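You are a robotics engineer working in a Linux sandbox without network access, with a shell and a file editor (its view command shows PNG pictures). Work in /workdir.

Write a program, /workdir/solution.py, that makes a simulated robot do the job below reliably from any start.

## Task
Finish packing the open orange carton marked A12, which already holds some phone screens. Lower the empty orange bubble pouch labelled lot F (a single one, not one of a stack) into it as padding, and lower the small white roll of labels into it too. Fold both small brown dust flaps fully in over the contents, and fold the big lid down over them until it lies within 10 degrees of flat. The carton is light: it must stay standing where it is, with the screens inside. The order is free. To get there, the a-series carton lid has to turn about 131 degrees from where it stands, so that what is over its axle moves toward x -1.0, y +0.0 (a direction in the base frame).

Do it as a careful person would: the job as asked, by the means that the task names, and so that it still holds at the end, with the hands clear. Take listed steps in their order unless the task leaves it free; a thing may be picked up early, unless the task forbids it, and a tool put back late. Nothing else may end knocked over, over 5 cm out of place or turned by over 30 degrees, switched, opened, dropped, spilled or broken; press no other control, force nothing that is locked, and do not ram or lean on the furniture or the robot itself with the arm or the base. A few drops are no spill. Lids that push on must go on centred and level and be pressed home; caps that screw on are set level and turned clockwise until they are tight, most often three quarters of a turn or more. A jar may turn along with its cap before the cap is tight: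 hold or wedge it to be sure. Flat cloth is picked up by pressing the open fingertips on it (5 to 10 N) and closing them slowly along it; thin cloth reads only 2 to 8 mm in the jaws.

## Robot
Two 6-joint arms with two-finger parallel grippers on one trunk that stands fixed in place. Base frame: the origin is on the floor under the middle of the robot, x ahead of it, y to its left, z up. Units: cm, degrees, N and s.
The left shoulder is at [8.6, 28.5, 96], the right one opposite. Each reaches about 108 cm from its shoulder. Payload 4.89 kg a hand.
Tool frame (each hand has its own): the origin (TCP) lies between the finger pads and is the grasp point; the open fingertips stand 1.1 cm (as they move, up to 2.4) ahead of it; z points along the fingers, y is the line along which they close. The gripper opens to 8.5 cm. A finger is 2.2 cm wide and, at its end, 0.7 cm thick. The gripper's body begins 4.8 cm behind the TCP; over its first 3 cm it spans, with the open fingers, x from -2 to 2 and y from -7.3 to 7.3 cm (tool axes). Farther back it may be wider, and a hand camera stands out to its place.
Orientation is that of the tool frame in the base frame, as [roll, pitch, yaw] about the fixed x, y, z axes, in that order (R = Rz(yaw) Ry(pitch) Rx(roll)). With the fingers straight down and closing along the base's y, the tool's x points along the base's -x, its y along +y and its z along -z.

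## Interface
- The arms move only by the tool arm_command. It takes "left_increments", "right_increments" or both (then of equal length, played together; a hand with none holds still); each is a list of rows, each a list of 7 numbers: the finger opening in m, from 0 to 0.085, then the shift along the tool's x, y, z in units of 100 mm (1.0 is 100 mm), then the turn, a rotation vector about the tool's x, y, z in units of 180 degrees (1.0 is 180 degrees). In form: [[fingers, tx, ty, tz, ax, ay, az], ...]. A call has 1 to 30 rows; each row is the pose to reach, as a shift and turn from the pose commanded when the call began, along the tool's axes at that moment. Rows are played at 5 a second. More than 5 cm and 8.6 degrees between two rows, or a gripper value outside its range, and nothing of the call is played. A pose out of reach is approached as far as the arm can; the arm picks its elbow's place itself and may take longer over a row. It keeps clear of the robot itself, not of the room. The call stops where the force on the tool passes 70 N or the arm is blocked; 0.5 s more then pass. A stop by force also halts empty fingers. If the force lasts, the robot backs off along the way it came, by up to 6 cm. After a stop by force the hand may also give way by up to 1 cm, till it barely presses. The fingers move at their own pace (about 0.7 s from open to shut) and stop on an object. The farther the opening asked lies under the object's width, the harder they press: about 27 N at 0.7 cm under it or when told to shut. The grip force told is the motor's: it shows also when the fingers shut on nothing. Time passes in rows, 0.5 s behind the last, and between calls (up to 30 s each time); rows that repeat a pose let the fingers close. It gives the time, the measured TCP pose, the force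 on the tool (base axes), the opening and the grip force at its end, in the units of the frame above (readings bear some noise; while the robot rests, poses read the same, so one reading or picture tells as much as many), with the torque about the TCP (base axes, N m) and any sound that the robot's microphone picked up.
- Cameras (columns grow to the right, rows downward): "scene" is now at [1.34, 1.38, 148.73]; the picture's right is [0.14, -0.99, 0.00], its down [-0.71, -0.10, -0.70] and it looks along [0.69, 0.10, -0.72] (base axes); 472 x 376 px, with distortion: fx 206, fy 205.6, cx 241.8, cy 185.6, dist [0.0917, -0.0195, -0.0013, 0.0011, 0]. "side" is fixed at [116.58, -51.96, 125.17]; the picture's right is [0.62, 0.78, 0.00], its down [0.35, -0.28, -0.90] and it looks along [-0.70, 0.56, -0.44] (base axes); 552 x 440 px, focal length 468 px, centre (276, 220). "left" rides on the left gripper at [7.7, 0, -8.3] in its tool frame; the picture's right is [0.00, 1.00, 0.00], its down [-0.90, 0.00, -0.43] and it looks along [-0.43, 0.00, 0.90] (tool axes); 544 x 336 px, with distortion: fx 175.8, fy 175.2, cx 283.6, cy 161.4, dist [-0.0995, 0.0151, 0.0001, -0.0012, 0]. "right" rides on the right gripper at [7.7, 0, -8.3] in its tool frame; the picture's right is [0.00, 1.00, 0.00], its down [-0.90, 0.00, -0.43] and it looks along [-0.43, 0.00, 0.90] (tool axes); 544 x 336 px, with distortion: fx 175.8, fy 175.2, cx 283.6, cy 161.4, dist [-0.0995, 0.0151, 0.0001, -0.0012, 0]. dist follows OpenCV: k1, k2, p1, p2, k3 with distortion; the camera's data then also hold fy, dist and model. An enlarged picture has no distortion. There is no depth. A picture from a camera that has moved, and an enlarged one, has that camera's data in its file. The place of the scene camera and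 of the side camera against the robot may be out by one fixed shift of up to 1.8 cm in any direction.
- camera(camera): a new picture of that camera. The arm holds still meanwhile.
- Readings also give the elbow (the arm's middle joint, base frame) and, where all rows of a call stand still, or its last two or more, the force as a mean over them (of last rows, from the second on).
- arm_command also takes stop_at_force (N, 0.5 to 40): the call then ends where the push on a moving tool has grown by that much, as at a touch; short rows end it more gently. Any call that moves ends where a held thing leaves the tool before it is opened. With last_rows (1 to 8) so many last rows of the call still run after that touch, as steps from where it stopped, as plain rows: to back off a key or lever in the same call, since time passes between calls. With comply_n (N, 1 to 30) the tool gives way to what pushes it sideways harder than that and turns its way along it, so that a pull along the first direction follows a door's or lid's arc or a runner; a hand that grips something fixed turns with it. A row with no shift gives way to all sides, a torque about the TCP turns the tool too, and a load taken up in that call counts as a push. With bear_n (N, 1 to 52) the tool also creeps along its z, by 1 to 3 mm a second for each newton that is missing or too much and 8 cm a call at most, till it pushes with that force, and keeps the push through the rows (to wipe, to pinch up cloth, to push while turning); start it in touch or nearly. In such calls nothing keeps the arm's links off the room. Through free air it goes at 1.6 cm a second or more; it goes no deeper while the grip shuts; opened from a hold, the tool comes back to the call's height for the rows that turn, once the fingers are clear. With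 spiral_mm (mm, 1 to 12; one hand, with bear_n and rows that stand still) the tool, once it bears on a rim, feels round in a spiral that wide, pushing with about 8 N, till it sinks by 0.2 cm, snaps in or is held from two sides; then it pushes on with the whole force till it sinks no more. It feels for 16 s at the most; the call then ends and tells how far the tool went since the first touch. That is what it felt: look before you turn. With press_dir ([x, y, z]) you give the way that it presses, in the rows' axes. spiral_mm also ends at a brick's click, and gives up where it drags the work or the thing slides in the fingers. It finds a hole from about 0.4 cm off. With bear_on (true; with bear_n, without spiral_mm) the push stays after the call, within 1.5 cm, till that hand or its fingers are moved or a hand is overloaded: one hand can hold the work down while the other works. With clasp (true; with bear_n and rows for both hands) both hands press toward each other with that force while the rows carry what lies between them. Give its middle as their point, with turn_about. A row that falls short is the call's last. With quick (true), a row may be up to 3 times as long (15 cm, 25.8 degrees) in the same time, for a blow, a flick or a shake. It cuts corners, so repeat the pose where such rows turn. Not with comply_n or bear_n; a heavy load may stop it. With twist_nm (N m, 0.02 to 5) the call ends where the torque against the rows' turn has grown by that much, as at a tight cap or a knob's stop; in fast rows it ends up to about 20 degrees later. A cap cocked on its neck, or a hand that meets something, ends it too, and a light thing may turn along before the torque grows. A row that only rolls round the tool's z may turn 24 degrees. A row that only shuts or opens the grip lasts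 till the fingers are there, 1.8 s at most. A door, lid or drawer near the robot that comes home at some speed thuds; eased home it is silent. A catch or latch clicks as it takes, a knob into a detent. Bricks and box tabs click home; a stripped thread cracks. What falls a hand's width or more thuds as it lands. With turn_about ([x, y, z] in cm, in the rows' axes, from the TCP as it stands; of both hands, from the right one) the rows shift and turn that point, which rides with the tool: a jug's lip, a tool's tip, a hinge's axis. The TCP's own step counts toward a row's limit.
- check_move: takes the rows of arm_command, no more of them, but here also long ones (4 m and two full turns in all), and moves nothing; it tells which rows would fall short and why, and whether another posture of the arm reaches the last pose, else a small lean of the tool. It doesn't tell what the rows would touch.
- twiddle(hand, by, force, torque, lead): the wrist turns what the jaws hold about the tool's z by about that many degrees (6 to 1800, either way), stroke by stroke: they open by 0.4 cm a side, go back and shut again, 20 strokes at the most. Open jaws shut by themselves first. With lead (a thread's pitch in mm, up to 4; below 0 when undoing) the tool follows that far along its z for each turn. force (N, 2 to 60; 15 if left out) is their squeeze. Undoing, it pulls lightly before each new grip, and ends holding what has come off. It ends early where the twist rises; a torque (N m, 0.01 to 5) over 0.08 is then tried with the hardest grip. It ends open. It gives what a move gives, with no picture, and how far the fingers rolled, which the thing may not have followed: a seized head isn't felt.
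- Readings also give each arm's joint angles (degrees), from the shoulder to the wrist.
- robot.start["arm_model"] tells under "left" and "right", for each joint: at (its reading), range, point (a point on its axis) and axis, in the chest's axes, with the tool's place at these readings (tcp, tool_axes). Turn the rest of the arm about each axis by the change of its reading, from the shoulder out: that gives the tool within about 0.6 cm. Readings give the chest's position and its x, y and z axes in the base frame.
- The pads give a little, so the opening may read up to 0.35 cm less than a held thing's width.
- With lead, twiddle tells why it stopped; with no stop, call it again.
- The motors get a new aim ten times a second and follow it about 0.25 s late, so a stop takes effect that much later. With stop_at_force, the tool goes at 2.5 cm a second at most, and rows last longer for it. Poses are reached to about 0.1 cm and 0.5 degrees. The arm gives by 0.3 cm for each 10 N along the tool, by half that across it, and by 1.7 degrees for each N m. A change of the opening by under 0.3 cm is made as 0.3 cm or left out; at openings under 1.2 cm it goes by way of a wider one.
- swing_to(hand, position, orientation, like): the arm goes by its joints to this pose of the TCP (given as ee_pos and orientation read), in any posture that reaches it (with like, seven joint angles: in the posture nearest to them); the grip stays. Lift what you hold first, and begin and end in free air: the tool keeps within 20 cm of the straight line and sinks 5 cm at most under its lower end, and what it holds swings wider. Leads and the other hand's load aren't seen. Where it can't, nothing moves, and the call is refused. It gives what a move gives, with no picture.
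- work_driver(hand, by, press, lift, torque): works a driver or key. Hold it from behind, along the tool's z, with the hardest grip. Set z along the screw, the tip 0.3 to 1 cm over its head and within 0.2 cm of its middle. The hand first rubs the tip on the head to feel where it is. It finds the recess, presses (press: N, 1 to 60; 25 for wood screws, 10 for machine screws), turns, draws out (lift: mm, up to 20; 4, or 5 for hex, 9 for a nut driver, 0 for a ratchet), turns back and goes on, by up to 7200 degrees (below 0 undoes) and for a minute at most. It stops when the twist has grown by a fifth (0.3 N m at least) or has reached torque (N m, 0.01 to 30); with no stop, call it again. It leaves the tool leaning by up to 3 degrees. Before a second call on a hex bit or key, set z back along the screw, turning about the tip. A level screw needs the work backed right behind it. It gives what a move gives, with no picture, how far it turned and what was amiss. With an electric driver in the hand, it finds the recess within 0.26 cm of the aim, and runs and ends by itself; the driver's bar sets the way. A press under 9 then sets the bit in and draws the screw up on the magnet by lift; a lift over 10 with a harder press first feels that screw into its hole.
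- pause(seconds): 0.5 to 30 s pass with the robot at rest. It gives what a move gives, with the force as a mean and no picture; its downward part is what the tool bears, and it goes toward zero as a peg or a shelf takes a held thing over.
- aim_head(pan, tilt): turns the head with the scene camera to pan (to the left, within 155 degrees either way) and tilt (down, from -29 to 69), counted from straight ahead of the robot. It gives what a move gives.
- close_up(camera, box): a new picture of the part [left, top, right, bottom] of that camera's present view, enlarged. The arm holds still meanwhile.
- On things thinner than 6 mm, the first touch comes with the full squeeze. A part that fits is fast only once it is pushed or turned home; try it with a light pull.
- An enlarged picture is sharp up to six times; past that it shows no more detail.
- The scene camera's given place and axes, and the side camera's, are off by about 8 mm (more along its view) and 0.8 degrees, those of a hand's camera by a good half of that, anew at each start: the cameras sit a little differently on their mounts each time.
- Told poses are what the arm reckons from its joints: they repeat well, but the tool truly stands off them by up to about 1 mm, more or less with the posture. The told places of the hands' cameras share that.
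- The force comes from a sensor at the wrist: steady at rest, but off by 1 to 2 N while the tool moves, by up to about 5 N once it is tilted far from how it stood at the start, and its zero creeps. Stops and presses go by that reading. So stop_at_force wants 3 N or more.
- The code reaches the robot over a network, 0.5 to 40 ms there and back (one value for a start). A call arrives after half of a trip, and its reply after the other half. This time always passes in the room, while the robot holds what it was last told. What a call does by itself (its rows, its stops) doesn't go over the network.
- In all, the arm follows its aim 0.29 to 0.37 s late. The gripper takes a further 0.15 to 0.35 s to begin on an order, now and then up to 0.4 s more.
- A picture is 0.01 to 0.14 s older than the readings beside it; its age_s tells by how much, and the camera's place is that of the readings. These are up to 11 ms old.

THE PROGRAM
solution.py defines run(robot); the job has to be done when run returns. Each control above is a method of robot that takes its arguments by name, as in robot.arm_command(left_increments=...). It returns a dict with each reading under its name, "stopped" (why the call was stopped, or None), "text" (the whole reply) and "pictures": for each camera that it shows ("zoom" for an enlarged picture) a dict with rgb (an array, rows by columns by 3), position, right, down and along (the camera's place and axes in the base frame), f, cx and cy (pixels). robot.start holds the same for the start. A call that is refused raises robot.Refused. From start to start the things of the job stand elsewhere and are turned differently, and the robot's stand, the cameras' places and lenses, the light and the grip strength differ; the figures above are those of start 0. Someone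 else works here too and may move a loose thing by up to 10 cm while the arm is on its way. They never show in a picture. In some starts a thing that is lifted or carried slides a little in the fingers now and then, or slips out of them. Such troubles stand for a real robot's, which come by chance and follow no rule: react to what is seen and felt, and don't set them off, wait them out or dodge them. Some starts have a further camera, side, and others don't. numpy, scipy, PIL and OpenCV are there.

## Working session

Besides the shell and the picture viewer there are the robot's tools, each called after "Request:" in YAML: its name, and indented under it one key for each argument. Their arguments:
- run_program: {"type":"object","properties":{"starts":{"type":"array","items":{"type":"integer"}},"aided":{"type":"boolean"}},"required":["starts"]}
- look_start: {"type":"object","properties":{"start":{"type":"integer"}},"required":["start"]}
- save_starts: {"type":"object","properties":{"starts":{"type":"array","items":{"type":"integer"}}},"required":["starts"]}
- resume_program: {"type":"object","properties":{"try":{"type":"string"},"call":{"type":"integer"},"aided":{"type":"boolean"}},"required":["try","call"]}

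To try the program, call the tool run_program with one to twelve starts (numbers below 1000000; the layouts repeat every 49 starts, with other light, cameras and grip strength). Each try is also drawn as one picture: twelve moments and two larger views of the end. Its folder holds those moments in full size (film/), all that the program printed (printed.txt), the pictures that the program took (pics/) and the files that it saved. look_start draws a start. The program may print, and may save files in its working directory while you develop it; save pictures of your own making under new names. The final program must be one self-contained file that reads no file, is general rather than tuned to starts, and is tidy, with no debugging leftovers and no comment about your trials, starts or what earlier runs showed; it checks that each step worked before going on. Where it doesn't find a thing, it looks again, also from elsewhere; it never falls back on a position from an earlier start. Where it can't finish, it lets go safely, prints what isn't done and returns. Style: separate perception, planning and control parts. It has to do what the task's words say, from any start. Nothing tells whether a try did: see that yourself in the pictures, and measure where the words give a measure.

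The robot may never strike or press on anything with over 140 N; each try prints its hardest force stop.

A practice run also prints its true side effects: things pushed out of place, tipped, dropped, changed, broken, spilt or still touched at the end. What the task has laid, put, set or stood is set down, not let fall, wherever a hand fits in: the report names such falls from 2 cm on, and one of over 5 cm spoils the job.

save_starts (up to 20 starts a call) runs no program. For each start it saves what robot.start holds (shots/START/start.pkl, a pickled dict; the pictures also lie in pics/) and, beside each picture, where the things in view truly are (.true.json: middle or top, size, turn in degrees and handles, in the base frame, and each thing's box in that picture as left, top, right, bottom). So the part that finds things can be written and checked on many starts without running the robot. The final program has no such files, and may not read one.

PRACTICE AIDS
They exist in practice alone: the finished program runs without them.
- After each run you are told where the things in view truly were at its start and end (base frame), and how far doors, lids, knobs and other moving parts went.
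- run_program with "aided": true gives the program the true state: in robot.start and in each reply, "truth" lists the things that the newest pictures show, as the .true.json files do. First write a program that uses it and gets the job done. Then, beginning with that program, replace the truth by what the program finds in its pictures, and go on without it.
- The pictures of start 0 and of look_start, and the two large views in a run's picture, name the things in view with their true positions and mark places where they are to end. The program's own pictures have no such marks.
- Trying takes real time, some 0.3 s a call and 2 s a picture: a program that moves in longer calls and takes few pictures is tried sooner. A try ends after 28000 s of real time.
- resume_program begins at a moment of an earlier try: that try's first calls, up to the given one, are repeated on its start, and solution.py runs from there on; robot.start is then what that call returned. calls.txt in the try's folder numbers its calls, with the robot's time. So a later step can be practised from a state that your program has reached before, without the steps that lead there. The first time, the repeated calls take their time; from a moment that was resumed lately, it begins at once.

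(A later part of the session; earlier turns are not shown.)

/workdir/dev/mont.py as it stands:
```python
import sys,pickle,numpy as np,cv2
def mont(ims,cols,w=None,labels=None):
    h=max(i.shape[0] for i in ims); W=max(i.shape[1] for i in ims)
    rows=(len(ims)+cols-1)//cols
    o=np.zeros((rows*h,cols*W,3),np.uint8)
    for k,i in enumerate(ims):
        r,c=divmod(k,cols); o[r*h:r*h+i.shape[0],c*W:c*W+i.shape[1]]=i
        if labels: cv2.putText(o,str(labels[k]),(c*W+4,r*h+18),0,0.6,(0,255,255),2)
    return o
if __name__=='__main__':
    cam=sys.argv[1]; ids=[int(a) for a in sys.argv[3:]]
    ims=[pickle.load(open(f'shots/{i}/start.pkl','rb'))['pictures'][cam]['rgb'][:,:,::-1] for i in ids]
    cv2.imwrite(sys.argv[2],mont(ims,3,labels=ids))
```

```bash
cd /workdir; cat dev/log.py; echo ======; cat runs/022_start1033/log.txt | cut -c1-200
```

```text
# ---------------------------------------------------------------- development wrappers
import pickle, time
np.set_printoptions(precision=2, suppress=True, linewidth=170)
TRUTH={}; SAVE=True; COUNT=[0]
def tl(p):
    R=p.R; yaw=bearing(R[:,1])-90; return f"{p.p} {wrap(yaw):.0f}/{np.degrees(np.arctan2(R[:,2]@heading(yaw),-R[2,2])):.0f}/{np.degrees(np.arcsin(R[2,1])):.0f}"
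class Spy:
    def __init__(s,robot): s.r=robot; s.start=robot.start; s.Refused=robot.Refused; s.n=0; s.t=0; s.pic=None; s.note(robot.start); SPY.append(s)
    def note(s,rep):
        s.t=rep.get('time',s.t)
        if rep.get('pictures'):
            s.truth={t['name']:t for t in rep.get('truth') or []}; TRUTH.update(s.truth); s.pic=list(rep['pictures'].values())[0]
        return rep
    def __getattr__(s,name):
        def f(**kw):
            s.n+=1; rep=s.note(getattr(s.r,name)(**kw))
            if rep.get('stopped') and 'as much as was asked' not in rep['stopped']: log('STOP',rep['stopped'][:150])
            if 'ound' in rep.get('text','') : log('SOUND',[l for l in rep['text'].split('\n') if 'ound' in l])
            return rep
        return f
SPY=[]
_print=print
def log(*a):
    with open('log.txt','a') as f: _print(f"[{SPY[0].n} {SPY[0].t:.0f}s]",*a,file=f)
def print(*a): log('PRINT',*a); _print(*a)
def wrapm(cls,name,show):
    old=getattr(cls,name)
    def new(self,*a,**k):
        r=old(self,*a,**k); show(self,r,*a,**k); return r
    setattr(cls,name,new)
def wrapf(name,show):
    old=globals()[name]
    def new(*a,**k):
        r=old(*a,**k); show(r,*a,**k); return r
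    globals()[name]=new
wrapm(Hand,'feel',lambda h,r,*c,**k: log(' feel',h.name,r,h.pose.p,'goal',c[-1].p,'F',h.force,'w',h.width))
wrapm(Hand,'set_fingers',lambda h,r,o,**k: log(' fingers',h.name,o,'->',h.width,h.force) if abs(h.width-o)>0.15 else None)
wrapm(Hand,'bear',lambda h,r,*a: log(' bear',h.name,h.pose.p,h.force,h.width))
def _pp(r,w,thing,**k):
    if r is None: log('plan',thing,None)
    elif isinstance(r,Slide): log('plan',thing,'slide',r.arm.name,f"{r.cost:.1f}",tl(r.touch),r.shift[:2])
    else: log('plan',thing,r.grasp.arm.name,f"{r.cost:.1f}",tl(r.grasp.approach[-1]),'>',tl(r.placing.lowering[-1]))
wrapf('plan_packing',_pp)
wrapf('plan_fold',lambda r,w,i: log('fold',i,r and (r.arm.name,round(r.cost,1),r.opening,tl(r.hover))))
_view=Hand.view
def view(self,around=None):
    v=_view(self,around); v.truth=SPY[0].truth; v.raw=SPY[0].pic; v.hand=self; v.kept=False; return v
Hand.view=view
def keep(tag,view,**more):
    if SAVE and not view.kept:
        view.kept=True; COUNT[0]+=1; pic=dict(view.raw); pic['rgb']=cv2.imencode('.png',np.ascontiguousarray(pic['rgb'][:,:,::-1]))[1].tobytes()
        pickle.dump(dict(pic=pic,truth=view.truth,alltruth=dict(TRUTH),hand=view.hand.name,pose=tuple(view.hand.pose),width=view.hand.width,error=view.hand.mount.error,**more),open(f'v{COUNT[0]:02d}_{tag}.pkl','wb'))
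def true_carton(T):
    c=T['tuck-top a-series carton']; l=T['a-series carton lid']; ax=np.array(l['axis']); yaw=bearing(ax)-90
    C=Carton(np.r_[c['centre'][:2],75.],yaw); fl=[T.get(n+' dust flap of the a-series carton') for n in('near','far')]
    return replace(C,angles=(fl[0]['now'] if fl[0] else 142.,fl[1]['now'] if fl[1] else 142.,l['now']))
def true_pouch(T):
    p=T['lot f pouch']; co=np.array(p['corners']); return Item(np.r_[p['centre'][:2],75.],bearing(co[1]-co[2]+co[0]-co[3]))
def true_roll(T): return Item(np.r_[T['small label roll']['centre'][:2],75.])
def brief(T):
    o=[]
    for n,k in(('small label roll','R'),('lot f pouch','P'),('tuck-top a-series carton','C')):
        if n in T: t=T[n]; o.append(f"{k}{t['centre']}"+(f" tilt{t['tilt']}" if t.get('tilt') else '')+(f" top{t['top_z']}" if 'top_z' in t else '')+(f" yaw{t['yaw']}" if k=='C' else ''))
    o.append(str([T[n]['now'] for n in('near dust flap of the a-series carton','far dust flap of the a-series carton','a-series carton lid') if n in T]))
    return ' '.join(o)
def sc(): return np.round(np.array(SCORE[0],float),2)
def tr(f,v):
    try: return f(v.truth)
    except KeyError: return None
def err(r,t): return '' if r is None or t is None else f"ERR {(r.middle-t.middle)[:2]} {wrap(2*(r.yaw-t.yaw))/2:.1f}"
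def it(r): return r and f"{r.middle[:2]} {r.yaw:.1f}"
wrapf('find_lamp',lambda r,v: (keep('lamp',v),log('lamp',it(r),sc(),'mount',v.hand.mount.error)))
wrapf('find_carton',lambda r,v,g=None: (keep('carton' if g else 'bench',v),log('carton',v.hand.name,it(r),r and np.round(r.angles),sc(),err(r,tr(true_carton,v)),brief(v.truth) if v.truth else '')))
wrapf('find_roll',lambda r,v,a,p=(): (keep('roll',v,area=a),log('roll',v.hand.name,it(r),sc(),err(r,tr(true_roll,v)))))
wrapf('find_pouch',lambda r,v,a,p=(): (keep('pouch',v,area=a),log('pouch',v.hand.name,it(r),sc(),err(r,tr(true_pouch,v)))))
wrapf('panel_angle',lambda r,v,c,i: log('angle',i,r,sc()))
wrapf('is_packed',lambda r,v,c,t: log('packed',t,r,sc()))
wrapf('find_creased_pouch',lambda r,v,a,p=(): (keep('pouch',v,area=a),log('creased',v.hand.name,it(r),np.round(SCORE[1:],2).tolist(),err(r,tr(true_pouch,v))),SCORE.__delitem__(slice(1,None))))
_run=run
def run(robot): _run(Spy(robot))
======
[5 12s] lamp [ 64.  -57.2] 0.0 0.75 mount [-0.36  0.22 -0.08]
[8 16s] carton left [80.28  5.19] 0.1 [144. 144. 143.] [0.5  0.51 0.5  0.32] ERR [0.28 0.19] 0.1 R[68.4, 1.1, 76.8] P[88.9, -25.5, 75.4] top75.8 C[80.0, 5.0, 80.1] yaw0.0 [142.1, 142.1, 135.4]
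[8 16s] roll left [68.5   1.22] 0.0 0.95 ERR [0.1  0.12] 0.0
[8 16s] pouch left [ 88.99 -25.55] 74.6 [ 0.71 18.34  9.37] ERR [ 0.09 -0.05] -0.4
[11 22s] carton left [80.11  5.09] -0.2 [144. 144. 131.] [0.53] ERR [0.11 0.09] -0.2 R[68.4, 1.1, 76.8] P[88.9, -25.5, 75.4] top75.8 C[80.0, 5.0, 80.1] yaw0.0 [142.1, 142.1, 135.4]
[11 22s] plan roll slide left 0.0 [68.5   1.22 80.76] -180/0/0 [ 0. -6.]
[15 40s] roll left [68.42  1.  ] 0.0 0.99 ERR [ 0.02 -0.1 ] 0.0
[17 47s]  feel left True [68.44  0.99 80.76] goal [68.42  1.   79.56] F [0.1 0.  0.8] w 4.52
[17 47s] CONTACT [68.42  1.  ] 0.0
[18 47s] roll left [68.48  1.02] 0.0 0.41 ERR [ 0.08 -0.08] 0.0
[19 49s]  bear left [68.5  -4.97 80.76] [0.1 2.5 3.7] 4.55
[20 50s] plan roll right 0.2 [68.42 -5.   77.4 ] 40/10/0 > [80.11  5.09 78.9 ] -0/10/0
[24 68s] roll right [68.27 -4.41] 0.0 0.96 ERR [-0.13 -0.11] 0.0
[26 73s]  feel right False [65.8  -6.51 77.41] goal [65.81 -6.46 77.4 ] F [0.1 0.2 0.2] w 8.53
[27 76s]  feel right False [68.3  -4.4  77.39] goal [68.27 -4.41 77.4 ] F [ 0.2 -0.2  0.2] w 8.53
[28 77s]  fingers right 7.1 -> 7.85 [-0.2  0.9 -0.1]
[33 90s]  feel right True [80.16  5.08 78.76] goal [80.11  5.09 77.9 ] F [-0.2 -0.1  0.7] w 7.85
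[38 96s] carton right [79.95  5.06] -0.3 [143. 144. 122.] [0.5] ERR [-0.05  0.06] -0.3 R[80.3, 5.0, 78.2] P[88.9, -25.5, 75.4] top75.8 C[80.0, 5.0, 80.1] yaw0.0 [142.1, 142.1, 135.5]
[38 96s] roll right [80.09  5.11] 0.0 1.0 ERR [-0.21  0.11] 0.0
[38 96s] packed roll True 1.0
[38 96s] plan pouch slide right 1.1 [ 88.91 -25.46  78.22] -45/30/0 [-9.  3.]
[41 104s] pouch right [ 88.86 -25.69] 74.6 [ 0.86 18.49  9.42] ERR [-0.04 -0.19] -0.4
[43 114s]  feel right True [ 88.78 -25.61  77.9 ] goal [ 88.77 -25.6   77.02] F [-0.4  0.   1.8] w 4.55
[43 114s] CONTACT [ 88.86 -25.69] 74.6
[44 114s] pouch right [ 89.03 -25.65] 74.8 [ 0.66 17.93  9.26] ERR [0.03 0.05] -0.4
[45 117s]  bear right [ 79.74 -22.62  77.86] [1.  0.1 3.3] 4.55
[46 118s] plan pouch right 0.5 [ 80.32 -22.82  77.69] -15/20/0 > [80.16  5.06 83.53] -0/20/0
[50 123s] pouch right [ 79.68 -22.78] 75.0 [ 0.85 18.39  9.4 ] ERR [-0.12 -0.18] -0.0
[52 132s]  feel right True [ 80.21 -22.93  77.35] goal [ 80.14 -22.91  76.49] F [0.2 0.  2.6] w 7.07
[52 132s] CONTACT [ 79.68 -22.78] 75.0
[53 132s] pouch right [ 79.83 -22.82] 76.0 [ 0.82 18.3   9.35] ERR [-0.07 -0.12] 0.1
[54 139s]  bear right [ 79.94 -22.79  78.2 ] [-0.3 -0.4  6. ] 0.99
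[55 140s]  fingers right 0 -> 0.99 [-0.4  0.1  6. ]
[60 154s]  feel right True [80.18  5.04 83.33] goal [80.16  5.06 82.53] F [0.8 0.2 2.3] w 0.91
[66 163s] carton right [79.85  5.16] -0.1 [142. 139. 122.] [0.52] ERR [-0.15  0.16] -0.1 R[80.3, 5.0, 78.2] P[80.0, 5.2, 81.1] top83.5 C[80.0, 5.0, 80.1] yaw0.0 [142.2, 142.2, 135.6]
[66 163s] packed pouch True 0.58
[66 163s] fold 0 ('left', np.float64(0.7), 0.0, '[ 79.39 -10.65  95.7 ] -1/11/-6')
[73 193s]  feel left False [79.43 -0.9  88.61] goal [79.41 -0.93 88.6 ] F [0.2 0.2 0.5] w 0.0
[74 195s]  feel left True [79.41 -0.9  87.64] goal [79.43 -0.9  87.01] F [ 0.6 -0.1  1.4] w 0.0
[79 200s] carton left [80.06  5.1 ] -0.1 [ -3. 141. 111.] [0.46] ERR [0.06 0.1 ] -0.1 R[80.3, 5.0, 78.2] P[80.0, 5.2, 81.1] top83.5 C[80.0, 5.0, 80.1] yaw0.0 [-5.0, 142.3, 135.9]
[79 200s] angle 0 -2.0 [0.94 0.37]
[79 200s] fold 1 ('left', np.float64(0.0), 0.0, '[80.08 20.99 95.81] -0/0/0')
[83 217s]  feel left False [80.05 11.4  88.52] goal [80.07 11.4  88.48] F [0.2 0.3 0.4] w 0.0
[84 220s]  feel left True [80.07 11.4  87.55] goal [80.05 11.4  86.92] F [0.1 0.6 1.4] w 0.0
[89 225s] carton left [80.05  5.11] -0.2 [ -3.  -3. 111.] [0.45] ERR [0.05 0.11] -0.2 R[80.3, 5.0, 78.2] P[80.0, 5.2, 81.1] top83.5 C[80.0, 5.0, 80.1] yaw0.0 [-5.0, -5.0, 136.1]
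[89 225s] angle 1 -2.0 [0.94 0.36]
[89 225s] fold 2 ('left', np.float64(3.1), 0.0, '[ 91.29   5.91 101.89] -2/13/-21')
[93 242s]  feel left False [76.51  5.98 89.92] goal [76.56  5.96 89.91] F [0.8 0.3 1.2] w 0.0
[94 246s]  feel left False [76.53  5.97 87.07] goal [76.51  5.98 87.12] F [0.7 0.2 1.3] w 0.0
[99 251s] carton left None None [0.09]  R[80.3, 5.0, 78.2] P[80.0, 5.2, 81.1] top83.5 C[80.0, 5.0, 80.1] yaw0.0 [-5.0, -5.0, 144.5]
[99 251s] PRINT Setback in folding down the lid: the carton is not seen where it was.
[99 251s] fold 2 ('left', np.float64(0.0), 0.0, '[76.75  5.12 95.92] -0/0/0')
[102 260s]  feel left False [76.97  5.14 89.77] goal [76.97  5.12 89.81] F [ 0.3  0.5 -0.3] w 0.0
[103 263s]  feel left False [76.99  5.13 86.97] goal [76.97  5.14 86.97] F [0.2 0.1 0.3] w 0.0
[108 269s] carton left [79.85  5.09] -1.1 [-3. -3. -5.] [0.37] ERR [-0.15  0.09] -1.1 R[80.3, 5.0, 78.2] P[80.1, 5.2, 81.0] top83.5 C[80.0, 5.0, 80.1] yaw0.0 [-5.0, -5.0, 144.5]
[108 269s] angle 2 142.0 [0.51 0.51]
[108 269s] PRINT Setback in folding down the lid: it is not seen lying flat.
[108 269s] fold 2 ('left', np.float64(8.1), 8.5, '[90.09  5.04 97.13] 90/-10/-6')
[112 292s]  feel left False [71.81  5.38 87.96] goal [71.83  5.38 88.06] F [0.7 0.1 0.4] w 8.53
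[113 294s]  feel left True [71.82  5.36 86.74] goal [71.81  5.38 85.16] F [-0.3  0.5  1.3] w 8.53
[117 298s] carton left [79.75  5.12] -0.2 [-3. -3.  4.] [0.5] ERR [-0.05  0.12] -0.2 R[80.0, 5.0, 78.2] P[79.8, 5.2, 81.0] top83.5 C[79.8, 5.0, 80.1] yaw0.0 [-5.0, -5.0, 4.1]
[117 298s] angle 2 4.0 [0.86 0.22]
[118 305s] PRINT The carton is packed and shut.
```

```bash
cd /workdir; cat src/20_perception.py
```

```text
# ======================================================================================
# Perception
# ======================================================================================

WORK_AREA = np.array([[x, y, BENCH_Z] for x in (54, 104) for y in (-46, 38)])
LAMP_AREA = np.array([[x, y, BENCH_Z] for x in (46, 72) for y in (-66, -36)])
# The outline of the open fingers' pads as the hand's camera sees it, in the tool frame.
PAD_OUTLINE = np.array([[-0.97, 4.26, -2.2], [-0.97, 4.26, 1.11], [0.97, 4.26, 1.11], [0.97, 5.06, 1.11],
                        [0.97, 5.06, 0.55]])
POUCH_NEAR_EDGE, POUCH_FAR_EDGE = 0.15, 0.5    # the heights at which its rounded sides show
CREASED_HEIGHT = 1.5
SCORE = [0]


def ramp(value, low, high):
    return np.clip((value - low) / (high - low), 0, 1)


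class View:
    """A picture with its camera's data; shift corrects the camera's place, and hand (balls) hides
    part of it. Its maps tell for each pixel, from 0 to 1, how well a word fits."""

    def __init__(self, picture, shift=0.0, hand=()):
        self.position = np.array(picture["position"]) + shift
        self.axes = np.array([picture["right"], picture["down"], picture["along"]])
        self.focal = np.array([picture["f"], picture.get("fy", picture["f"])])
        self.centre = np.array([picture["cx"], picture["cy"]])
        self.dist = np.array(picture.get("dist", np.zeros(5)))
        self.size = np.array(picture["rgb"].shape[1::-1])
        rgb = cv2.GaussianBlur(np.float32(picture["rgb"]), (0, 0), 0.7)
        rgb *= np.clip(190 / (np.percentile(rgb[..., 0], 90) + 1), 0.8, 1.4)
        self.colour = cv2.cvtColor(rgb / 255, cv2.COLOR_RGB2Lab) * np.float32([1, 1.5, 1.5])
        red, green, blue = np.moveaxis(rgb + 1, -1, 0)
        self.orange = ramp(green / red, 0.78, 0.62) * ramp(blue / green, 1.0, 0.85) * ramp(red, 35, 60)
        self.white = ramp(blue / red, 0.88, 1.0) * ramp(green / red, 0.88, 0.96) * ramp(green, 70, 120)
        self.dark = ramp(red, 125, 85) * (1 - self.orange)
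        self.card = ramp(green / red, 0.68, 0.78) * ramp(blue / red, 1.02, 0.95) * ramp(red, 60, 90)
        self.free = np.ones(red.shape, np.float32)
        for ball in hand:
            depth = (ball[:3] - self.position) @ self.axes[2]
            if depth > 2.5:
                cv2.circle(self.free, self.project(ball[:3]).astype(int).tolist(),
                           int(self.focal[0] * ball[3] / depth) + 2, 0, -1)

    def project(self, points):
        """Pixel columns and rows; what lies behind or far beside the camera falls outside."""
        local = (points - self.position) @ self.axes.T
        flat = local[..., :2] / np.maximum(local[..., 2:], 1e-3)
        flat = flat / np.maximum(1, np.linalg.norm(flat, axis=-1, keepdims=True) / 6)
        x, y = flat[..., 0], flat[..., 1]
        k1, k2, p1, p2, k3 = self.dist
        r = x * x + y * y
        radial = 1 + r * (k1 + r * (k2 + r * k3))
        bent = np.stack([x * radial + 2 * p1 * x * y + p2 * (r + 2 * x * x),
                         y * radial + 2 * p2 * x * y + p1 * (r + 2 * y * y)], axis=-1)
        return self.centre + self.focal * bent

    def box_around(self, points):
        pixels = self.project(points)
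        low, high = np.clip([pixels.min(axis=0), pixels.max(axis=0)], 0, self.size).astype(int)
        return [*low.tolist(), *high.tolist()] if np.all(high - low > 16) else None

    def at(self, image, points):
        """The values of a map where the points show."""
        pixels = np.float32(self.project(points).reshape(-1, 2))
        rows = np.resize(pixels, (-(-len(pixels) // 1024), 1024, 2))
        values = cv2.remap(image, rows, None, cv2.INTER_LINEAR, borderMode=cv2.BORDER_REPLICATE)
        return values.reshape(-1, *image.shape[2:])[:len(pixels)].reshape(points.shape[:-1] + image.shape[2:])

    def sees(self, points, plates=()):
        """Which points show, hidden neither by the hand nor by one of the plates."""
        pixels = self.project(points)
        seen = np.all((pixels > 1) & (pixels < self.size - 2), axis=-1) & (self.at(self.free, points) > 0.5)
        for plate in plates:
            eye, far = plate.local(self.position), plate.local(points)
            behind = far[..., 2] * np.sign(eye[2]) < -0.25
            crossing = eye + (far - eye) * (eye[2] / np.where(behind, eye[2] - far[..., 2], 1))[..., None]
            seen &= ~(behind & np.all(np.abs(crossing[..., :2]) < plate.half[:2] + 0.1, axis=-1))
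        return seen

    def across(self, points, tangents):
        """The directions that cross lines in the picture."""
        return unit(np.cross(tangents, points - self.position))

    def contrast(self, points, tangents, step):
        """From 0 to 1, how much more the colour changes across the lines than along them."""
        across = self.across(points, tangents)
        along = unit(np.cross(across, points - self.position))
        changes = [np.linalg.norm(self.at(self.colour, points + step * way) - self.at(self.colour, points - step * way),
                                  axis=-1) for way in (across, along)]
        return ramp(changes[0] - 1.5 * changes[1], 0, 6)


def grid_over(area, step):
    (x0, y0, z), (x1, y1, _) = np.min(area, axis=0), np.max(area, axis=0)
    return np.array([[x, y, z] for x in np.arange(x0, x1 + 0.01, step) for y in np.arange(y0, y1 + 0.01, step)])


def square_around(middle, half):
    return rectangle(middle, 0, 2 * half, 2 * half)


def marks(segments, count):
    """Points along segments, clear of their ends, and their directions."""
    starts, ends = np.transpose(segments, (1, 0, 2))
    shares = (np.arange(count)[:, None, None] + 0.5) / count
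    return (starts + shares * (ends - starts)).reshape(-1, 3), np.tile(unit(ends - starts), (count, 1))


def sides_of(corners):
    return list(zip(corners, np.roll(corners, -1, axis=0)))


def ring(radius, count=24):
    return radius * np.array([heading(yaw) for yaw in np.arange(count) * 360 / count])


def share(values, seen, enough=0.5):
    """The mean of the values that are seen; it shrinks where not enough of them are."""
    return (values * seen).sum(axis=-1) / np.maximum(seen.sum(axis=-1), enough * seen.shape[-1])


def nearest_edges(view, image, points, tangents, reach):
    """Looks across lines for edges of the image: where they are, the way across, and their steps."""
    across = view.across(points, tangents)
    offsets = np.arange(-reach - 0.3, reach + 0.31, 0.05)
    lines = points[:, None] + offsets[:, None] * across[:, None]
    profiles = np.mean([view.at(image, lines + along * tangents[:, None]) for along in (-0.15, 0, 0.15)], axis=0)
    steps = (profiles[:, 4:] - profiles[:, :-4]).reshape(len(points), len(offsets) - 4, -1)
    steps, offsets = np.linalg.norm(steps, axis=-1), offsets[2:-2]
    peaks = np.argmax(steps * np.exp(-0.5 * (offsets / reach) ** 2), axis=1)
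    near = steps ** 4 * (np.abs(offsets - offsets[peaks, None]) < 0.16) + 1e-12
    return points + (near @ offsets / near.sum(axis=1))[:, None] * across, across, steps[np.arange(len(peaks)), peaks]


def fit_edges(view, image, model, guess, spread, reaches, plates=(), strong=8.0):
    """Adjusts a model's numbers until its lines lie on edges of the image.

    model gives points and directions; spread tells how far each number may be from its guess.
    Each of reaches is a round that looks so far for the edges; a step of strong counts fully.
    """
    numbers = guess = np.array(guess, float)
    for reach in reaches:
        points, tangents = model(numbers)
        found, across, steps = nearest_edges(view, image, points, tangents, reach)
        weights = view.sees(points, plates) * np.minimum(steps / strong, 1)

        def residuals(trial):
            misses = np.sum((model(trial)[0] - found) * across, axis=1) / (0.25 * reach)
            return np.r_[weights * np.sign(misses) * np.sqrt(np.log1p(misses ** 2)), (trial - guess) / spread]

        numbers = least_squares(residuals, numbers, x_scale=spread, max_nfev=12).x
    return numbers


class MountCheck:
    """Finds how far a hand's camera sits from its told place, by the dark outline of the open fingers.

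    They stand still in its pictures while the background changes.
    """

    def __init__(self, picture, pose):
        self.first, self.pose, self.images = picture, pose, []
        self.add(picture)

    def add(self, picture):
        self.images.append(np.float32(picture["rgb"]))
        view, pose = View({**self.first, "rgb": np.mean(self.images, axis=0)}), self.pose
        light = np.ascontiguousarray(view.colour[..., 0])
        sides = [PAD_OUTLINE, (PAD_OUTLINE * [1, -1, 1])[::-1]]
        points, tangents = marks([pair for side in sides for pair in zip(side, side[1:])], 8)
        points, tangents = pose.p + points @ pose.R.T, tangents @ pose.R.T
        outward = 0.1 * view.across(points, tangents)
        shifts = np.array(list(itertools.product(np.arange(-1.4, 1.41, 0.1), repeat=3)))
        trials = points - shifts[:, None] @ pose.R.T
        outside, inside = (np.minimum(view.at(light, trials + side * outward), 50) for side in (1, -1))
        scores = np.mean(outside - inside, axis=1)
        self.error = fit_edges(view, light, lambda shift: (points - pose.R @ shift, tangents),
                               shifts[np.argmax(scores)], 0.5, (0.15, 0.1))


def find_lamp(view):
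    """Slides the gooseneck's shape over the bench until it lies on a thin line of the picture."""
    neck = chain(LAMP_NECK[1:], 1.0)
    middles, best = grid_over(LAMP_AREA, 0.4), None
    for yaw in (0, -4, 4, -8, 8):
        points = middles[:, None] + neck @ turn(Z, yaw).T
        across = 1.1 * view.across(points, np.gradient(points, axis=1))
        on, one, other = (view.at(view.colour, points + side * across) for side in (0, 1, -1))
        lines = np.minimum(np.linalg.norm(on - one, axis=-1), np.linalg.norm(on - other, axis=-1))
        scores = share(ramp(lines, 3, 20), view.sees(points)) - 0.01 * abs(yaw)
        if best is None or scores.max() > best[0]:
            best = scores.max(), Item(middles[np.argmax(scores)], yaw)
    SCORE[0] = best[0]
    return best[1] if best[0] > 0.3 else None


def find_roll(view, area, plates=()):
    """The white disc with its brown core, standing on the level of area."""
    def likeness(middles):
        def mean(image, radius):
            points = middles[:, None] + Z * ROLL_HEIGHT + ring(radius)
            return share(view.at(image, points), view.sees(points, plates))

        face = np.minimum(mean(view.white, 1.8), mean(view.white, 3.4))
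        return face * (1 - mean(view.white, 0.7)) * (1 - 0.7 * mean(view.white, 4.7))

    def circles(place):
        points = np.vstack([ring(ROLL_RADIUS, 48), ring(CORE_RADIUS)])
        return np.r_[place, area[0][2] + ROLL_HEIGHT] + points, unit(np.cross(Z, points))

    middles = grid_over(area, 0.5)
    middles = middles[view.at(view.white, middles[:, None] + Z * ROLL_HEIGHT + ring(2.6, 8)).mean(axis=1) > 0.3]
    if not len(middles):
        return None
    place = fit_edges(view, view.colour, circles, middles[np.argmax(likeness(middles)), :2], 1.0, (0.4, 0.2), plates)
    middle = np.r_[place, area[0][2]]
    roll = Item(middle, match=likeness(middle[None])[0])
    SCORE[0] = roll.match
    return roll if roll.match > 0.4 else None


def find_pouch(view, area, plates=()):
    """The orange rectangle of a single pouch with nothing dark on it; a stack's top shows larger."""
    def likeness(middles, yaw, length=POUCH_LENGTH):
        def mean(image, grown):
            outline, _ = marks(sides_of(rectangle(Z * 0.6, yaw, length + 2 * grown, POUCH_WIDTH + 2 * grown)), 8)
            points = middles[:, None] + outline
            return share(view.at(image, points), view.sees(points, plates), 0.85)

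        return mean(view.orange, -0.45) * mean(1 - view.orange, 0.7) ** 2 * mean(1 - view.dark, -2.5) ** 0.5

    def outline(numbers):
        points, tangents = marks(sides_of(rectangle(np.r_[numbers[:2], BENCH_Z], *numbers[2:])), 14)
        side_shows = np.sum(np.cross(tangents, Z) * (view.position - points), axis=1) > 0
        return points + np.outer(np.where(side_shows, POUCH_NEAR_EDGE, POUCH_FAR_EDGE), Z), tangents

    middles = grid_over(area, 0.8)
    around = middles[:, None] + Z * POUCH_HEIGHT + ring(3.5, 12)
    middles = middles[(view.at(view.orange, around) * view.sees(around, plates)).mean(axis=1) > 0.25]
    if not len(middles):
        return None
    yaws = range(0, 180, 6)
    scores = np.array([likeness(middles, yaw) for yaw in yaws])
    row, column = np.unravel_index(np.argmax(scores), scores.shape)
    guess = [*middles[column, :2], yaws[row], POUCH_LENGTH, POUCH_WIDTH]
    x, y, yaw, length, width = fit_edges(view, view.orange, outline, guess, [1, 1, 6, 0.5, 0.3],
                                         (1.0, 0.5, 0.25), plates, strong=0.3)
    middle = np.array([x, y, BENCH_Z])
    pouch = Item(middle, yaw, likeness(middle[None], yaw, length)[0])
    SCORE[0] = pouch.match, length, width
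    return pouch if pouch.match > 0.52 else None


def find_creased_pouch(view, area, plates=()):
    """A pouch that has been pinched lies shorter and humped: an orange patch of about its size,
    with nothing dark on it, whose whole border is in sight."""
    cell, low, high = 0.2, np.min(area, axis=0), np.max(area, axis=0)
    corner = low + [-POUCH_LENGTH, -POUCH_LENGTH, CREASED_HEIGHT]
    rows, columns = np.indices(((high - low + 2 * POUCH_LENGTH)[1::-1] / cell).astype(int))
    points = corner + cell * np.dstack([columns, rows, 0 * rows])
    seen = view.sees(points, plates)
    orange = np.uint8((view.at(view.orange, points) > 0.4) & seen)
    orange = cv2.morphologyEx(orange, cv2.MORPH_CLOSE, np.ones((7, 7), np.uint8))
    patches = []
    for contour in cv2.findContours(orange, cv2.RETR_EXTERNAL, cv2.CHAIN_APPROX_SIMPLE)[0]:
        _, sides, yaw = cv2.minAreaRect(contour)
        patch = cv2.fillConvexPoly(np.zeros_like(orange), cv2.convexHull(contour), 1)
        border = cv2.dilate(patch, np.ones((9, 9), np.uint8)) > patch
        inside = points[patch > 0]
        length = cell * max(sides) + cell
        width = len(inside) * cell ** 2 / length
        middle = inside.mean(axis=0) - Z * CREASED_HEIGHT
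        match = (ramp(abs(width - 9.0), 2.5, 1.2) * ramp(abs(length - 15.5), 4.5, 3) * seen[border].mean() ** 2
                 * ramp(view.at(view.dark, inside).mean(), 0.35, 0.15))
        if match>0.1: SCORE.append((match,width,length))
        if match > 0.45 and np.all(np.abs(middle - (low + high) / 2)[:2] < (high - low)[:2] / 2):
            patches.append(Item(middle, yaw + 90 * (sides[1] > sides[0]), match))
    return max(patches, key=lambda patch: patch.match, default=None)


def panel_edges(carton, index):
    """A panel's sides and tip; of the open lid, the tip of its tuck shows instead."""
    one_side, tip, other_side, _ = sides_of(carton.outline(index))
    if index == Carton.LID and carton.angles[index] > 90:
        tip = carton.tuck().point(np.array([1, 1]), np.array([-0.9, 0.9]))
    return [one_side, tip, other_side]


def carton_edges(carton):
    """Points and directions along the top (counted twice), the foot and the panels."""
    top = sides_of(rectangle(carton.middle + Z * CARTON_HEIGHT, carton.yaw, CARTON_WIDTH - CARD, CARTON_LENGTH - CARD))
    panels = [edge for index in range(3) for edge in panel_edges(carton, index)]
    if carton.angles[Carton.LID] < 20:
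        top, panels = sides_of(carton.outline(Carton.LID)), 3 * panel_edges(carton, Carton.LID)
    return marks(top + top + sides_of(carton.footprint()) + panels, 7)


def carton_likeness(view, carton, middles, step):
    """How well the carton's edges show if it stands at each of middles."""
    points, tangents = carton_edges(carton)
    seen = view.sees(points, carton.plates())
    trials = points[seen] + (middles - carton.middle)[:, None]
    return (view.contrast(trials, tangents[seen], step) - 0.35).sum(axis=1) / len(points)


def panel_angle(view, carton, index):
    """The angle at which a panel shows best: its edges, and its face, orange only outside the lid."""
    def likeness(angle):
        turned = carton.with_angle(index, angle)
        plate, plates = turned.panel(index), turned.plates()
        points, tangents = marks(panel_edges(turned, index), 12)
        face = plate.point(*np.mgrid[-0.6:0.7:0.3, -0.6:0.7:0.3].reshape(2, -1))
        facing = unit(view.position - plate.middle) @ plate.axes[2]
        colour = view.orange if index == Carton.LID and facing > 0 else view.card
        return (share(view.contrast(points, tangents, 0.15), view.sees(points, plates))
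                * share(view.at(colour, face), view.sees(face, plates)) * ramp(abs(facing), 0.05, 0.3))

    angles = np.arange(-6.0, 170.0, 2.0)
    scores = [likeness(angle) for angle in angles]
    SCORE[0] = max(scores), max(s for s, a in zip(scores, angles) if abs(a - carton.angles[index]) > 30)
    return angles[np.argmax(scores)] if max(scores) > 0.25 else None


def fit_carton(view, guess):
    def built(numbers):
        return Carton(np.r_[numbers[:2], BENCH_Z], numbers[2], tuple(numbers[3:]))

    return built(fit_edges(view, view.colour, lambda numbers: carton_edges(built(numbers)),
                           [*guess.middle[:2], guess.yaw, *guess.angles], [1, 1, 5, 10, 10, 10],
                           (0.8, 0.4, 0.2), guess.plates()))


def find_carton(view, guess=None):
    """Searches around guess, or else wherever the picture shows a dark opening over the bench."""
    if guess is None:
        middles = grid_over(WORK_AREA, 0.8)
        inside, outside = (view.at(view.dark, middles[:, None] + Z * CARTON_HEIGHT + ring(radius)).mean(axis=1)
                           for radius in (3.5, 12))
        middles = middles[np.argsort(outside - inside)[:150]]
        trials = [Carton(middles[0], yaw) for yaw in range(-180, 180, 5)]
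    else:
        middles = grid_over(square_around(guess.middle, 3), 0.5)
        trials = [replace(guess, yaw=guess.yaw + twist) for twist in (0, -4, 4)]
    scores = np.array([carton_likeness(view, trial, middles, 0.5) for trial in trials])
    fits = [fit_carton(view, replace(trials[row], middle=middles[np.argmax(scores[row])]))
            for row in np.argsort(-scores.max(axis=1))[:1 if guess else 4]]
    scores = [carton_likeness(view, fit, fit.middle[None], 0.2)[0] for fit in fits]
    SCORE[0] = np.array(scores)
    return fits[np.argmax(scores)] if max(scores) > 0.1 else None


def is_packed(view, carton, thing):
    """Whether the roll stands on the screens, or the pouch fills the carton's opening."""
    plates = carton.plates()
    if thing == ROLL:
        floor = carton.footprint() + Z * (SCREENS_Z - BENCH_Z)
        roll = find_roll(view, floor, plates)
        return roll is not None and np.linalg.norm(roll.middle[:2] - carton.middle[:2]) < CARTON_LENGTH / 2 - 2
    points = np.array([carton.middle + across * heading(carton.yaw) + along * heading(carton.yaw + 90) + Z * 6.5
                       for across in range(-3, 4) for along in range(-6, 7)])
    SCORE[0] = share(view.at(view.orange, points), view.sees(points, plates))
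    return share(view.at(view.orange, points), view.sees(points, plates)) > 0.25
```

```bash
cd /workdir; cat dev/show.py; ls runs/022_start1033; cat src/10_model.py
```

```text
import sys,pickle,cv2,os,numpy as np; sys.path.insert(0,'/workdir/dev')
from mont import mont
def load(f):
    d=pickle.load(open(f,'rb')); d['pic']['rgb']=cv2.imdecode(np.frombuffer(d['pic']['rgb'],np.uint8),1)[:,:,::-1]; return d
if __name__=='__main__':
    cols=int(sys.argv[1]); fs=sys.argv[2:]; W=int(os.environ.get('W',480)); ims=[]
    for f in fs:
        im=np.ascontiguousarray(load(f)['pic']['rgb'][::-1,::-1,::-1]); s=min(W/im.shape[1],W*0.75/im.shape[0])
        im=cv2.resize(im,None,fx=s,fy=s,interpolation=cv2.INTER_AREA); c=np.zeros((int(W*.75)+1,W+1,3),np.uint8); c[:im.shape[0],:im.shape[1]]=im; ims.append(c)
    cv2.imwrite('/workdir/v/a.png',mont(ims,cols,labels=[f.split('/')[-2].split('_start')[1]+' '+os.path.basename(f)[:-4] for f in fs]))
calls.txt
film
film.png
log.txt
pics
printed.txt
solution.py
v01_lamp.pkl
v02_bench.pkl
v03_carton.pkl
v04_roll.pkl
v05_roll.pkl
v06_roll.pkl
v07_carton.pkl
v08_pouch.pkl
v09_pouch.pkl
v10_pouch.pkl
v11_pouch.pkl
v12_carton.pkl
v13_carton.pkl
v14_carton.pkl
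v15_carton.pkl
v16_carton.pkl
v17_carton.pkl
"""Pack the open carton: lay the pouch and the label roll in it, fold both dust flaps, shut the lid.

Parts, in this order: models (what the things and the robot look like), perception (pictures to
places), planning (places to hand paths), control (hand paths to robot calls) and the job itself.
Units are cm, degrees and N, in the robot's base frame.
"""
import heapq
import itertools
from dataclasses import dataclass, field, replace
from typing import NamedTuple

import cv2
import numpy as np
from scipy.optimize import least_squares
from scipy.spatial.transform import Rotation

# ======================================================================================
# Models
# ======================================================================================

X, Y, Z = np.eye(3)

BENCH_Z = 75.0

CARTON_WIDTH, CARTON_LENGTH, CARTON_HEIGHT = 10.2, 19.1, 10.3
RIM_Z = BENCH_Z + CARTON_HEIGHT
SCREENS_Z = BENCH_Z + 1.5
CARD = 0.2
LID_LENGTH, TUCK_LENGTH, TUCK_ANGLE = 9.9, 2.2, 18.0
FLAP_LENGTH, FLAP_WIDTH = 4.5, 9.4
FLAP_CORNERS = np.array([-4.33, -4.33, 3.05, 4.9])    # toward the lid; a flap tapers on that side

ROLL, POUCH = "roll", "pouch"
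POUCH_WIDTH, POUCH_LENGTH, POUCH_HEIGHT = 9.4, 18.2, 0.8
ROLL_RADIUS, ROLL_HEIGHT, CORE_RADIUS = 4.0, 3.6, 1.2

# The workplace's fixtures, from the point of the bench under the lamp's clamp: the lamp's
# gooseneck, its head and clamp as balls, and the top of the chair's back.
LAMP_NECK = np.array([[0.0, 0.0, 2.4], [0.4, 0.0, 5.0], [1.5, 1.0, 12.0], [3.9, 5.3, 20.0],
                      [7.1, 12.7, 29.0], [11.8, 22.5, 38.0], [16.0, 26.7, 45.0],
                      [18.4, 26.9, 51.0], [19.4, 25.8, 54.3], [19.7, 22.3, 55.0]])
LAMP_NECK_RADIUS = 0.7
LAMP_BALLS = np.array([[22.0, 17.5, 53.3, 6.0], [1.5, 0.0, 0.0, 5.5]])
CHAIR_BACK = np.array([[-6.8, 64.3, 6.5], [-23.8, 46.3, 6.5]])
CHAIR_BACK_RADIUS = 3.8

OPEN = 8.5
PAD_HALF_WIDTH = 1.1
CAMERA_AT = np.array([7.7, 0.0, -8.3])


class Pose(NamedTuple):
    """The place of a tool: the TCP, and the tool's axes as columns."""
    p: np.ndarray
    R: np.ndarray

    def moved(self, shift):
        return Pose(self.p + shift, self.R)


class Plate(NamedTuple):
    """A rectangle of card; its axes are rows: along its two sides, then its outer normal."""
    middle: np.ndarray
    axes: np.ndarray
    half: np.ndarray

    def local(self, points):
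        return (points - self.middle) @ self.axes.T

    def distance(self, points):
        beyond = np.abs(self.local(points)) - self.half
        return np.linalg.norm(np.maximum(beyond, 0), axis=-1) + np.minimum(beyond.max(-1), 0)

    def point(self, a, b):
        """The point at a and b, which run from -1 to 1 over the two sides."""
        return (self.middle + np.multiply.outer(a, self.half[0] * self.axes[0])
                + np.multiply.outer(b, self.half[1] * self.axes[1]))


def unit(v):
    return v / np.linalg.norm(v, axis=-1, keepdims=True)


def wrap(degrees):
    return (degrees + 180) % 360 - 180


def heading(yaw):
    return np.array([np.cos(np.radians(yaw)), np.sin(np.radians(yaw)), 0.0])


def bearing(v):
    return np.degrees(np.arctan2(v[..., 1], v[..., 0]))


def turn(axis, degrees):
    return Rotation.from_rotvec(np.multiply.outer(np.radians(degrees), axis)).as_matrix()


def angle_between(A, B):
    return np.degrees(np.arccos(np.clip((np.sum(A * B) - 1) / 2, -1, 1)))


def hand_axes(yaw, tilt=0.0, side=0.0):
    """Fingers down with the camera looking toward yaw, then leant over the camera and sideways."""
    return turn(Z, yaw) @ np.diag([-1.0, 1.0, -1.0]) @ turn(Y, -tilt) @ turn(X, side)


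def fingertip_reach(opening):
    """How far the fingertips stand ahead of the TCP; they swing back as they open."""
    return np.sqrt(5.7 ** 2 - (opening / 2 - 0.6) ** 2) - 3.3


def chain(points, spacing):
    """Evenly spaced points along a polyline."""
    run = np.r_[0, np.cumsum(np.linalg.norm(np.diff(points, axis=0), axis=1))]
    at = np.linspace(0, run[-1], int(np.ceil(run[-1] / spacing)) + 1)
    return np.stack([np.interp(at, run, column) for column in np.transpose(points)], axis=1)


def rectangle(middle, yaw, length, width):
    return np.array([middle + a * length / 2 * heading(yaw) + b * width / 2 * heading(yaw + 90)
                     for a, b in ((1, 1), (-1, 1), (-1, -1), (1, -1))])


def hinged_plate(hinge, outward, angle, length, width):
    """A panel on a level crease: shut it points against outward, at 90 degrees it stands up."""
    c, s = np.cos(np.radians(angle)), np.sin(np.radians(angle))
    radial, normal = s * Z - c * outward, c * Z + s * outward
    return Plate(hinge + radial * length / 2, np.array([radial, np.cross(Z, outward), normal]),
                 np.array([length, width, CARD / 2]) / 2)


@dataclass(frozen=True)
class Carton:
    """The carton; yaw points to the wall that bears the lid. Panels: two dust flaps, the lid."""
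    middle: np.ndarray
    yaw: float
    angles: tuple = (140.0, 140.0, 135.0)

    LID = 2

    def with_angle(self, panel, angle):
        return replace(self, angles=self.angles[:panel] + (angle,) + self.angles[panel + 1:])

    def panel(self, index):
        if index == self.LID:
            outward = heading(self.yaw)
            hinge = self.middle + outward * CARTON_WIDTH / 2 + Z * (CARTON_HEIGHT + CARD)
            return hinged_plate(hinge, outward, self.angles[index], LID_LENGTH, CARTON_LENGTH)
        outward = heading(self.yaw + (-90, 90)[index])
        hinge = self.middle + outward * (CARTON_LENGTH - CARD / 2) / 2 + Z * CARTON_HEIGHT
        return hinged_plate(hinge, outward, self.angles[index], FLAP_LENGTH, FLAP_WIDTH)

    def outline(self, index):
        """A panel's corners, from its hinge to its tip and back."""
        sideways = np.array([-1, -1, 1, 1]) if index == self.LID else FLAP_CORNERS / (FLAP_WIDTH / 2) * (1, -1)[index]
        return self.panel(index).point(np.array([-1, 1, 1, -1]), sideways)

    def tuck(self):
        return hinged_plate(self.panel(self.LID).point(1, 0), heading(self.yaw),
                            self.angles[self.LID] - 90 + TUCK_ANGLE, TUCK_LENGTH, CARTON_LENGTH - 1)

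    def walls(self):
        walls = []
        for quarter, (depth, width) in enumerate([(CARTON_WIDTH, CARTON_LENGTH),
                                                  (CARTON_LENGTH, CARTON_WIDTH)] * 2):
            outward = heading(self.yaw + 90 * quarter)
            foot = self.middle + outward * (depth - CARD / 2) / 2
            walls.append(hinged_plate(foot, outward, 90, CARTON_HEIGHT, width))
        return walls

    def plates(self):
        return [self.panel(index) for index in range(3)] + [self.tuck()] + self.walls()

    def footprint(self):
        return rectangle(self.middle, self.yaw + 90, CARTON_LENGTH, CARTON_WIDTH)


@dataclass(frozen=True)
class Item:
    """A thing on the bench: the point under its middle, the bearing of its length, and how well
    (0 to 1) it matched in the picture."""
    middle: np.ndarray
    yaw: float = 0.0
    match: float = 1.0


def footprint(thing, item):
    """Points along the outline of the roll or the pouch."""
    if thing == ROLL:
        return np.array([item.middle + ROLL_RADIUS * heading(yaw) for yaw in range(0, 360, 20)])
    corners = rectangle(item.middle, item.yaw, POUCH_LENGTH, POUCH_WIDTH)
    return np.vstack([chain(np.array([a, b]), 2.0)[:-1] for a, b in zip(corners, np.roll(corners, -1, axis=0))])


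def fixture_balls(lamp):
    """The lamp and the chair's back as balls (x, y, z, radius)."""
    rods = (chain(LAMP_NECK, 1.5), LAMP_NECK_RADIUS), (chain(CHAIR_BACK, 3.0), CHAIR_BACK_RADIUS)
    balls = np.vstack([np.c_[rod, np.full(len(rod), radius)] for rod, radius in rods] + [LAMP_BALLS])
    return np.c_[balls[:, :3] @ turn(Z, lamp.yaw).T + lamp.middle, balls[:, 3]]


def roll_balls(base):
    radius = ROLL_HEIGHT / 2
    return np.array([[*(base + Z * radius + (ROLL_RADIUS + 0.3 - radius) * heading(yaw)), radius]
                     for yaw in range(0, 360, 45)])


def hanging_pouch_balls(base, yaw):
    """A pouch pinched over base, as it will hang; yaw points across it."""
    return np.array([[*(base + across * heading(yaw) + side * out * heading(yaw + 90) + Z * up), 1.5]
                     for across in (-3.3, 0, 3.3) for side in (-1, 1)
                     for out, up in ((0, 2.5), (2.5, -0.5), (4.5, -2.8))])


def finger_balls(opening):
    """Both fingers as balls in the tool frame."""
    tip, half = fingertip_reach(opening), opening / 2
    pads = [[x, s * (half + 0.35), tip - 0.4, 0.4] for s in (-1, 1) for x in (-0.7, 0, 0.7)]
    backs = [[x, s * (half + 0.7), tip - back, 0.65] for s in (-1, 1) for x in (-0.45, 0.45)
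             for back in np.arange(1.1, 3.8, 0.5)]
    return np.array(pads + backs)


def body_balls(opening):
    """The gripper's links, housing and cameras as balls in the tool frame."""
    knuckle = np.array([0, opening / 2 + 2.6, fingertip_reach(opening) - 5.2])
    crank = np.array([0, 5.7 + opening / 11, -6.5 - opening / 3.6])
    link = chain(np.array([knuckle + [0, -1.7, 0.6], knuckle, crank]), 1.3)
    balls = [[x, s * y, z, 0.8] for _, y, z in link for s in (-1, 1) for x in (-0.6, 0.6)]
    balls += [[0, y, z, 2.0] for y, z in ((0, -5.0), (-1, -6.8), (1, -6.8), (-2.2, -8.6), (2.2, -8.6))]
    balls += [[x, y, -11.6, 1.2] for x, y, _ in 2.7 * np.array([heading(a) for a in range(0, 360, 45)])]
    balls += [[8.3, 0, -10.1, 2.1], [5.5, 0, -11.7, 1.0], [-4.3, 0, -9.7, 2.0], [-4.3, 0, -11.4, 2.0]]
    return np.array(balls + [[0, 0, -14.5, 3.9]])


GRIPPER_HULL = np.array([[0, 0, -5.0, 8.5], [5.0, 0, -10.5, 6.0], [0, 0, -12.0, 6.5]])


class Arm:
    """Closed-form kinematics of one arm in its elbow-up posture."""

    def __init__(self, name, start):
        model = start["arm_model"][name]
        points = np.array(model["point"]) + start["chest position"]
        across = np.array(model["axis"][1])

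        def length_in_plane(v):
            return np.linalg.norm(v - (v @ across) * across)

        self.name = name
        self.base = points[0]
        self.upper = length_in_plane(points[3] - points[1])
        self.fore = length_in_plane(points[4] - points[3])
        self.offset = (points[5] - points[0]) @ across
        self.wrist = np.linalg.norm(points[6] - points[5] - (points[6] - points[5]) @ np.array(
            model["axis"][6]) * np.array(model["axis"][6]))
        self.tool = abs((np.array(model["tcp"]) - model["point"][5]) @ np.array(model["axis"][6]))
        self.twist_limit = model["range"][6][1]

    def azimuth(self, centre):
        """The bearing of the arm's plane when its wrist's centre is there."""
        span = centre - self.base
        ratio = self.offset / np.linalg.norm(span[..., :2], axis=-1)
        return bearing(span) - np.degrees(np.arcsin(np.clip(ratio, -1, 1)))

    def links(self, P, R):
        """For n poses: the links as balls (n, m, 4), and how far (cm) each is from any limit."""
        pointing = R[:, :, 2]
        centre = P - self.tool * pointing
        azimuth = np.radians(self.azimuth(centre))
        ahead = np.stack([np.cos(azimuth), np.sin(azimuth), 0 * azimuth], axis=1)
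        across = np.cross(Z, ahead)
        axle = np.cross(pointing, across)
        bend = np.linalg.norm(axle, axis=1)
        axle = axle / np.maximum(bend, 1e-6)[:, None]
        second = centre - self.wrist * axle
        first = second - self.offset * across
        span = np.linalg.norm(first - self.base, axis=1)
        cosine = (self.upper ** 2 + span ** 2 - self.fore ** 2) / (2 * self.upper * span)
        rise = np.arcsin((first - self.base)[:, 2] / span) + np.arccos(np.clip(cosine, -1, 1))
        elbow = self.base + self.upper * (ahead * np.cos(rise)[:, None] + Z * np.sin(rise)[:, None])
        twist = np.degrees(np.arccos(np.clip(np.sum(-R[:, :, 0] * axle, axis=1), -1, 1)))
        slack = np.min([self.upper + self.fore - span, (span - 20) / 2,
                        (self.twist_limit - twist) / 4, (bend - 0.4) * 20], axis=0)
        inward = np.sign(self.offset) * across
        rods = [(self.base + 13.5 * inward, elbow + 13.5 * inward, 6.0, 7), (elbow, first, 4.4, 13),
                (first - 1.5 * inward, second, 4.2, 6), (second - 2 * axle, centre, 4.2, 5),
                (centre - 2 * pointing, centre + 7 * pointing, 4.1, 4)]
        balls = [np.c_[a + (b - a) * t, np.full(len(P), radius)]
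                 for a, b, radius, count in rods for t in np.linspace(0, 1, count)]
        return np.stack(balls, axis=1), slack

    def lean_and_yaw(self, pose):
        """An orientation as a lean from upright and a yaw, counted the way the wrist can turn."""
        pointing = pose.R[:, 2]
        axis = np.cross(-Z, pointing)
        lean = axis / max(np.linalg.norm(axis), 1e-9) * np.arccos(np.clip(-pointing[2], -1, 1))
        yaw = bearing(-(Rotation.from_rotvec(-lean).as_matrix() @ pose.R)[:, 0])
        azimuth = self.azimuth(pose.p - self.tool * pointing)
        return lean, azimuth + wrap(yaw - azimuth)

    def between(self, a, b, step=2.0, step_angle=5.0):
        """Evenly spaced poses after a, up to b."""
        (lean_a, yaw_a), (lean_b, yaw_b) = self.lean_and_yaw(a), self.lean_and_yaw(b)
        angle = np.hypot(np.degrees(np.linalg.norm(lean_b - lean_a)), yaw_b - yaw_a)
        count = max(1, int(np.ceil(max(np.linalg.norm(b.p - a.p) / step, angle / step_angle))))
        t = np.arange(1, count + 1) / count
        leans = Rotation.from_rotvec(lean_a + np.outer(t, lean_b - lean_a)).as_matrix()
        axes = leans @ turn(Z, yaw_a + t * (yaw_b - yaw_a)) @ hand_axes(0)
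        return [Pose(a.p + share * (b.p - a.p), R) for share, R in zip(t, axes)]

    def along(self, poses, step=2.0, step_angle=5.0):
        """The given poses with evenly spaced ones between them."""
        path = [poses[0]]
        for a, b in zip(poses, poses[1:]):
            path += self.between(a, b, step, step_angle)
        return path


@dataclass
class World:
    """What is known: each arm's tool pose, the fixtures as balls, the things, points of the bench,
    and the tool poses in which something went wrong."""
    hands: dict
    fixtures: np.ndarray = field(default_factory=lambda: np.zeros((0, 4)))
    carton: Carton = None
    roll: Item = None
    pouch: Item = None
    bench: list = field(default_factory=list)
    mishaps: list = field(default_factory=list)
```

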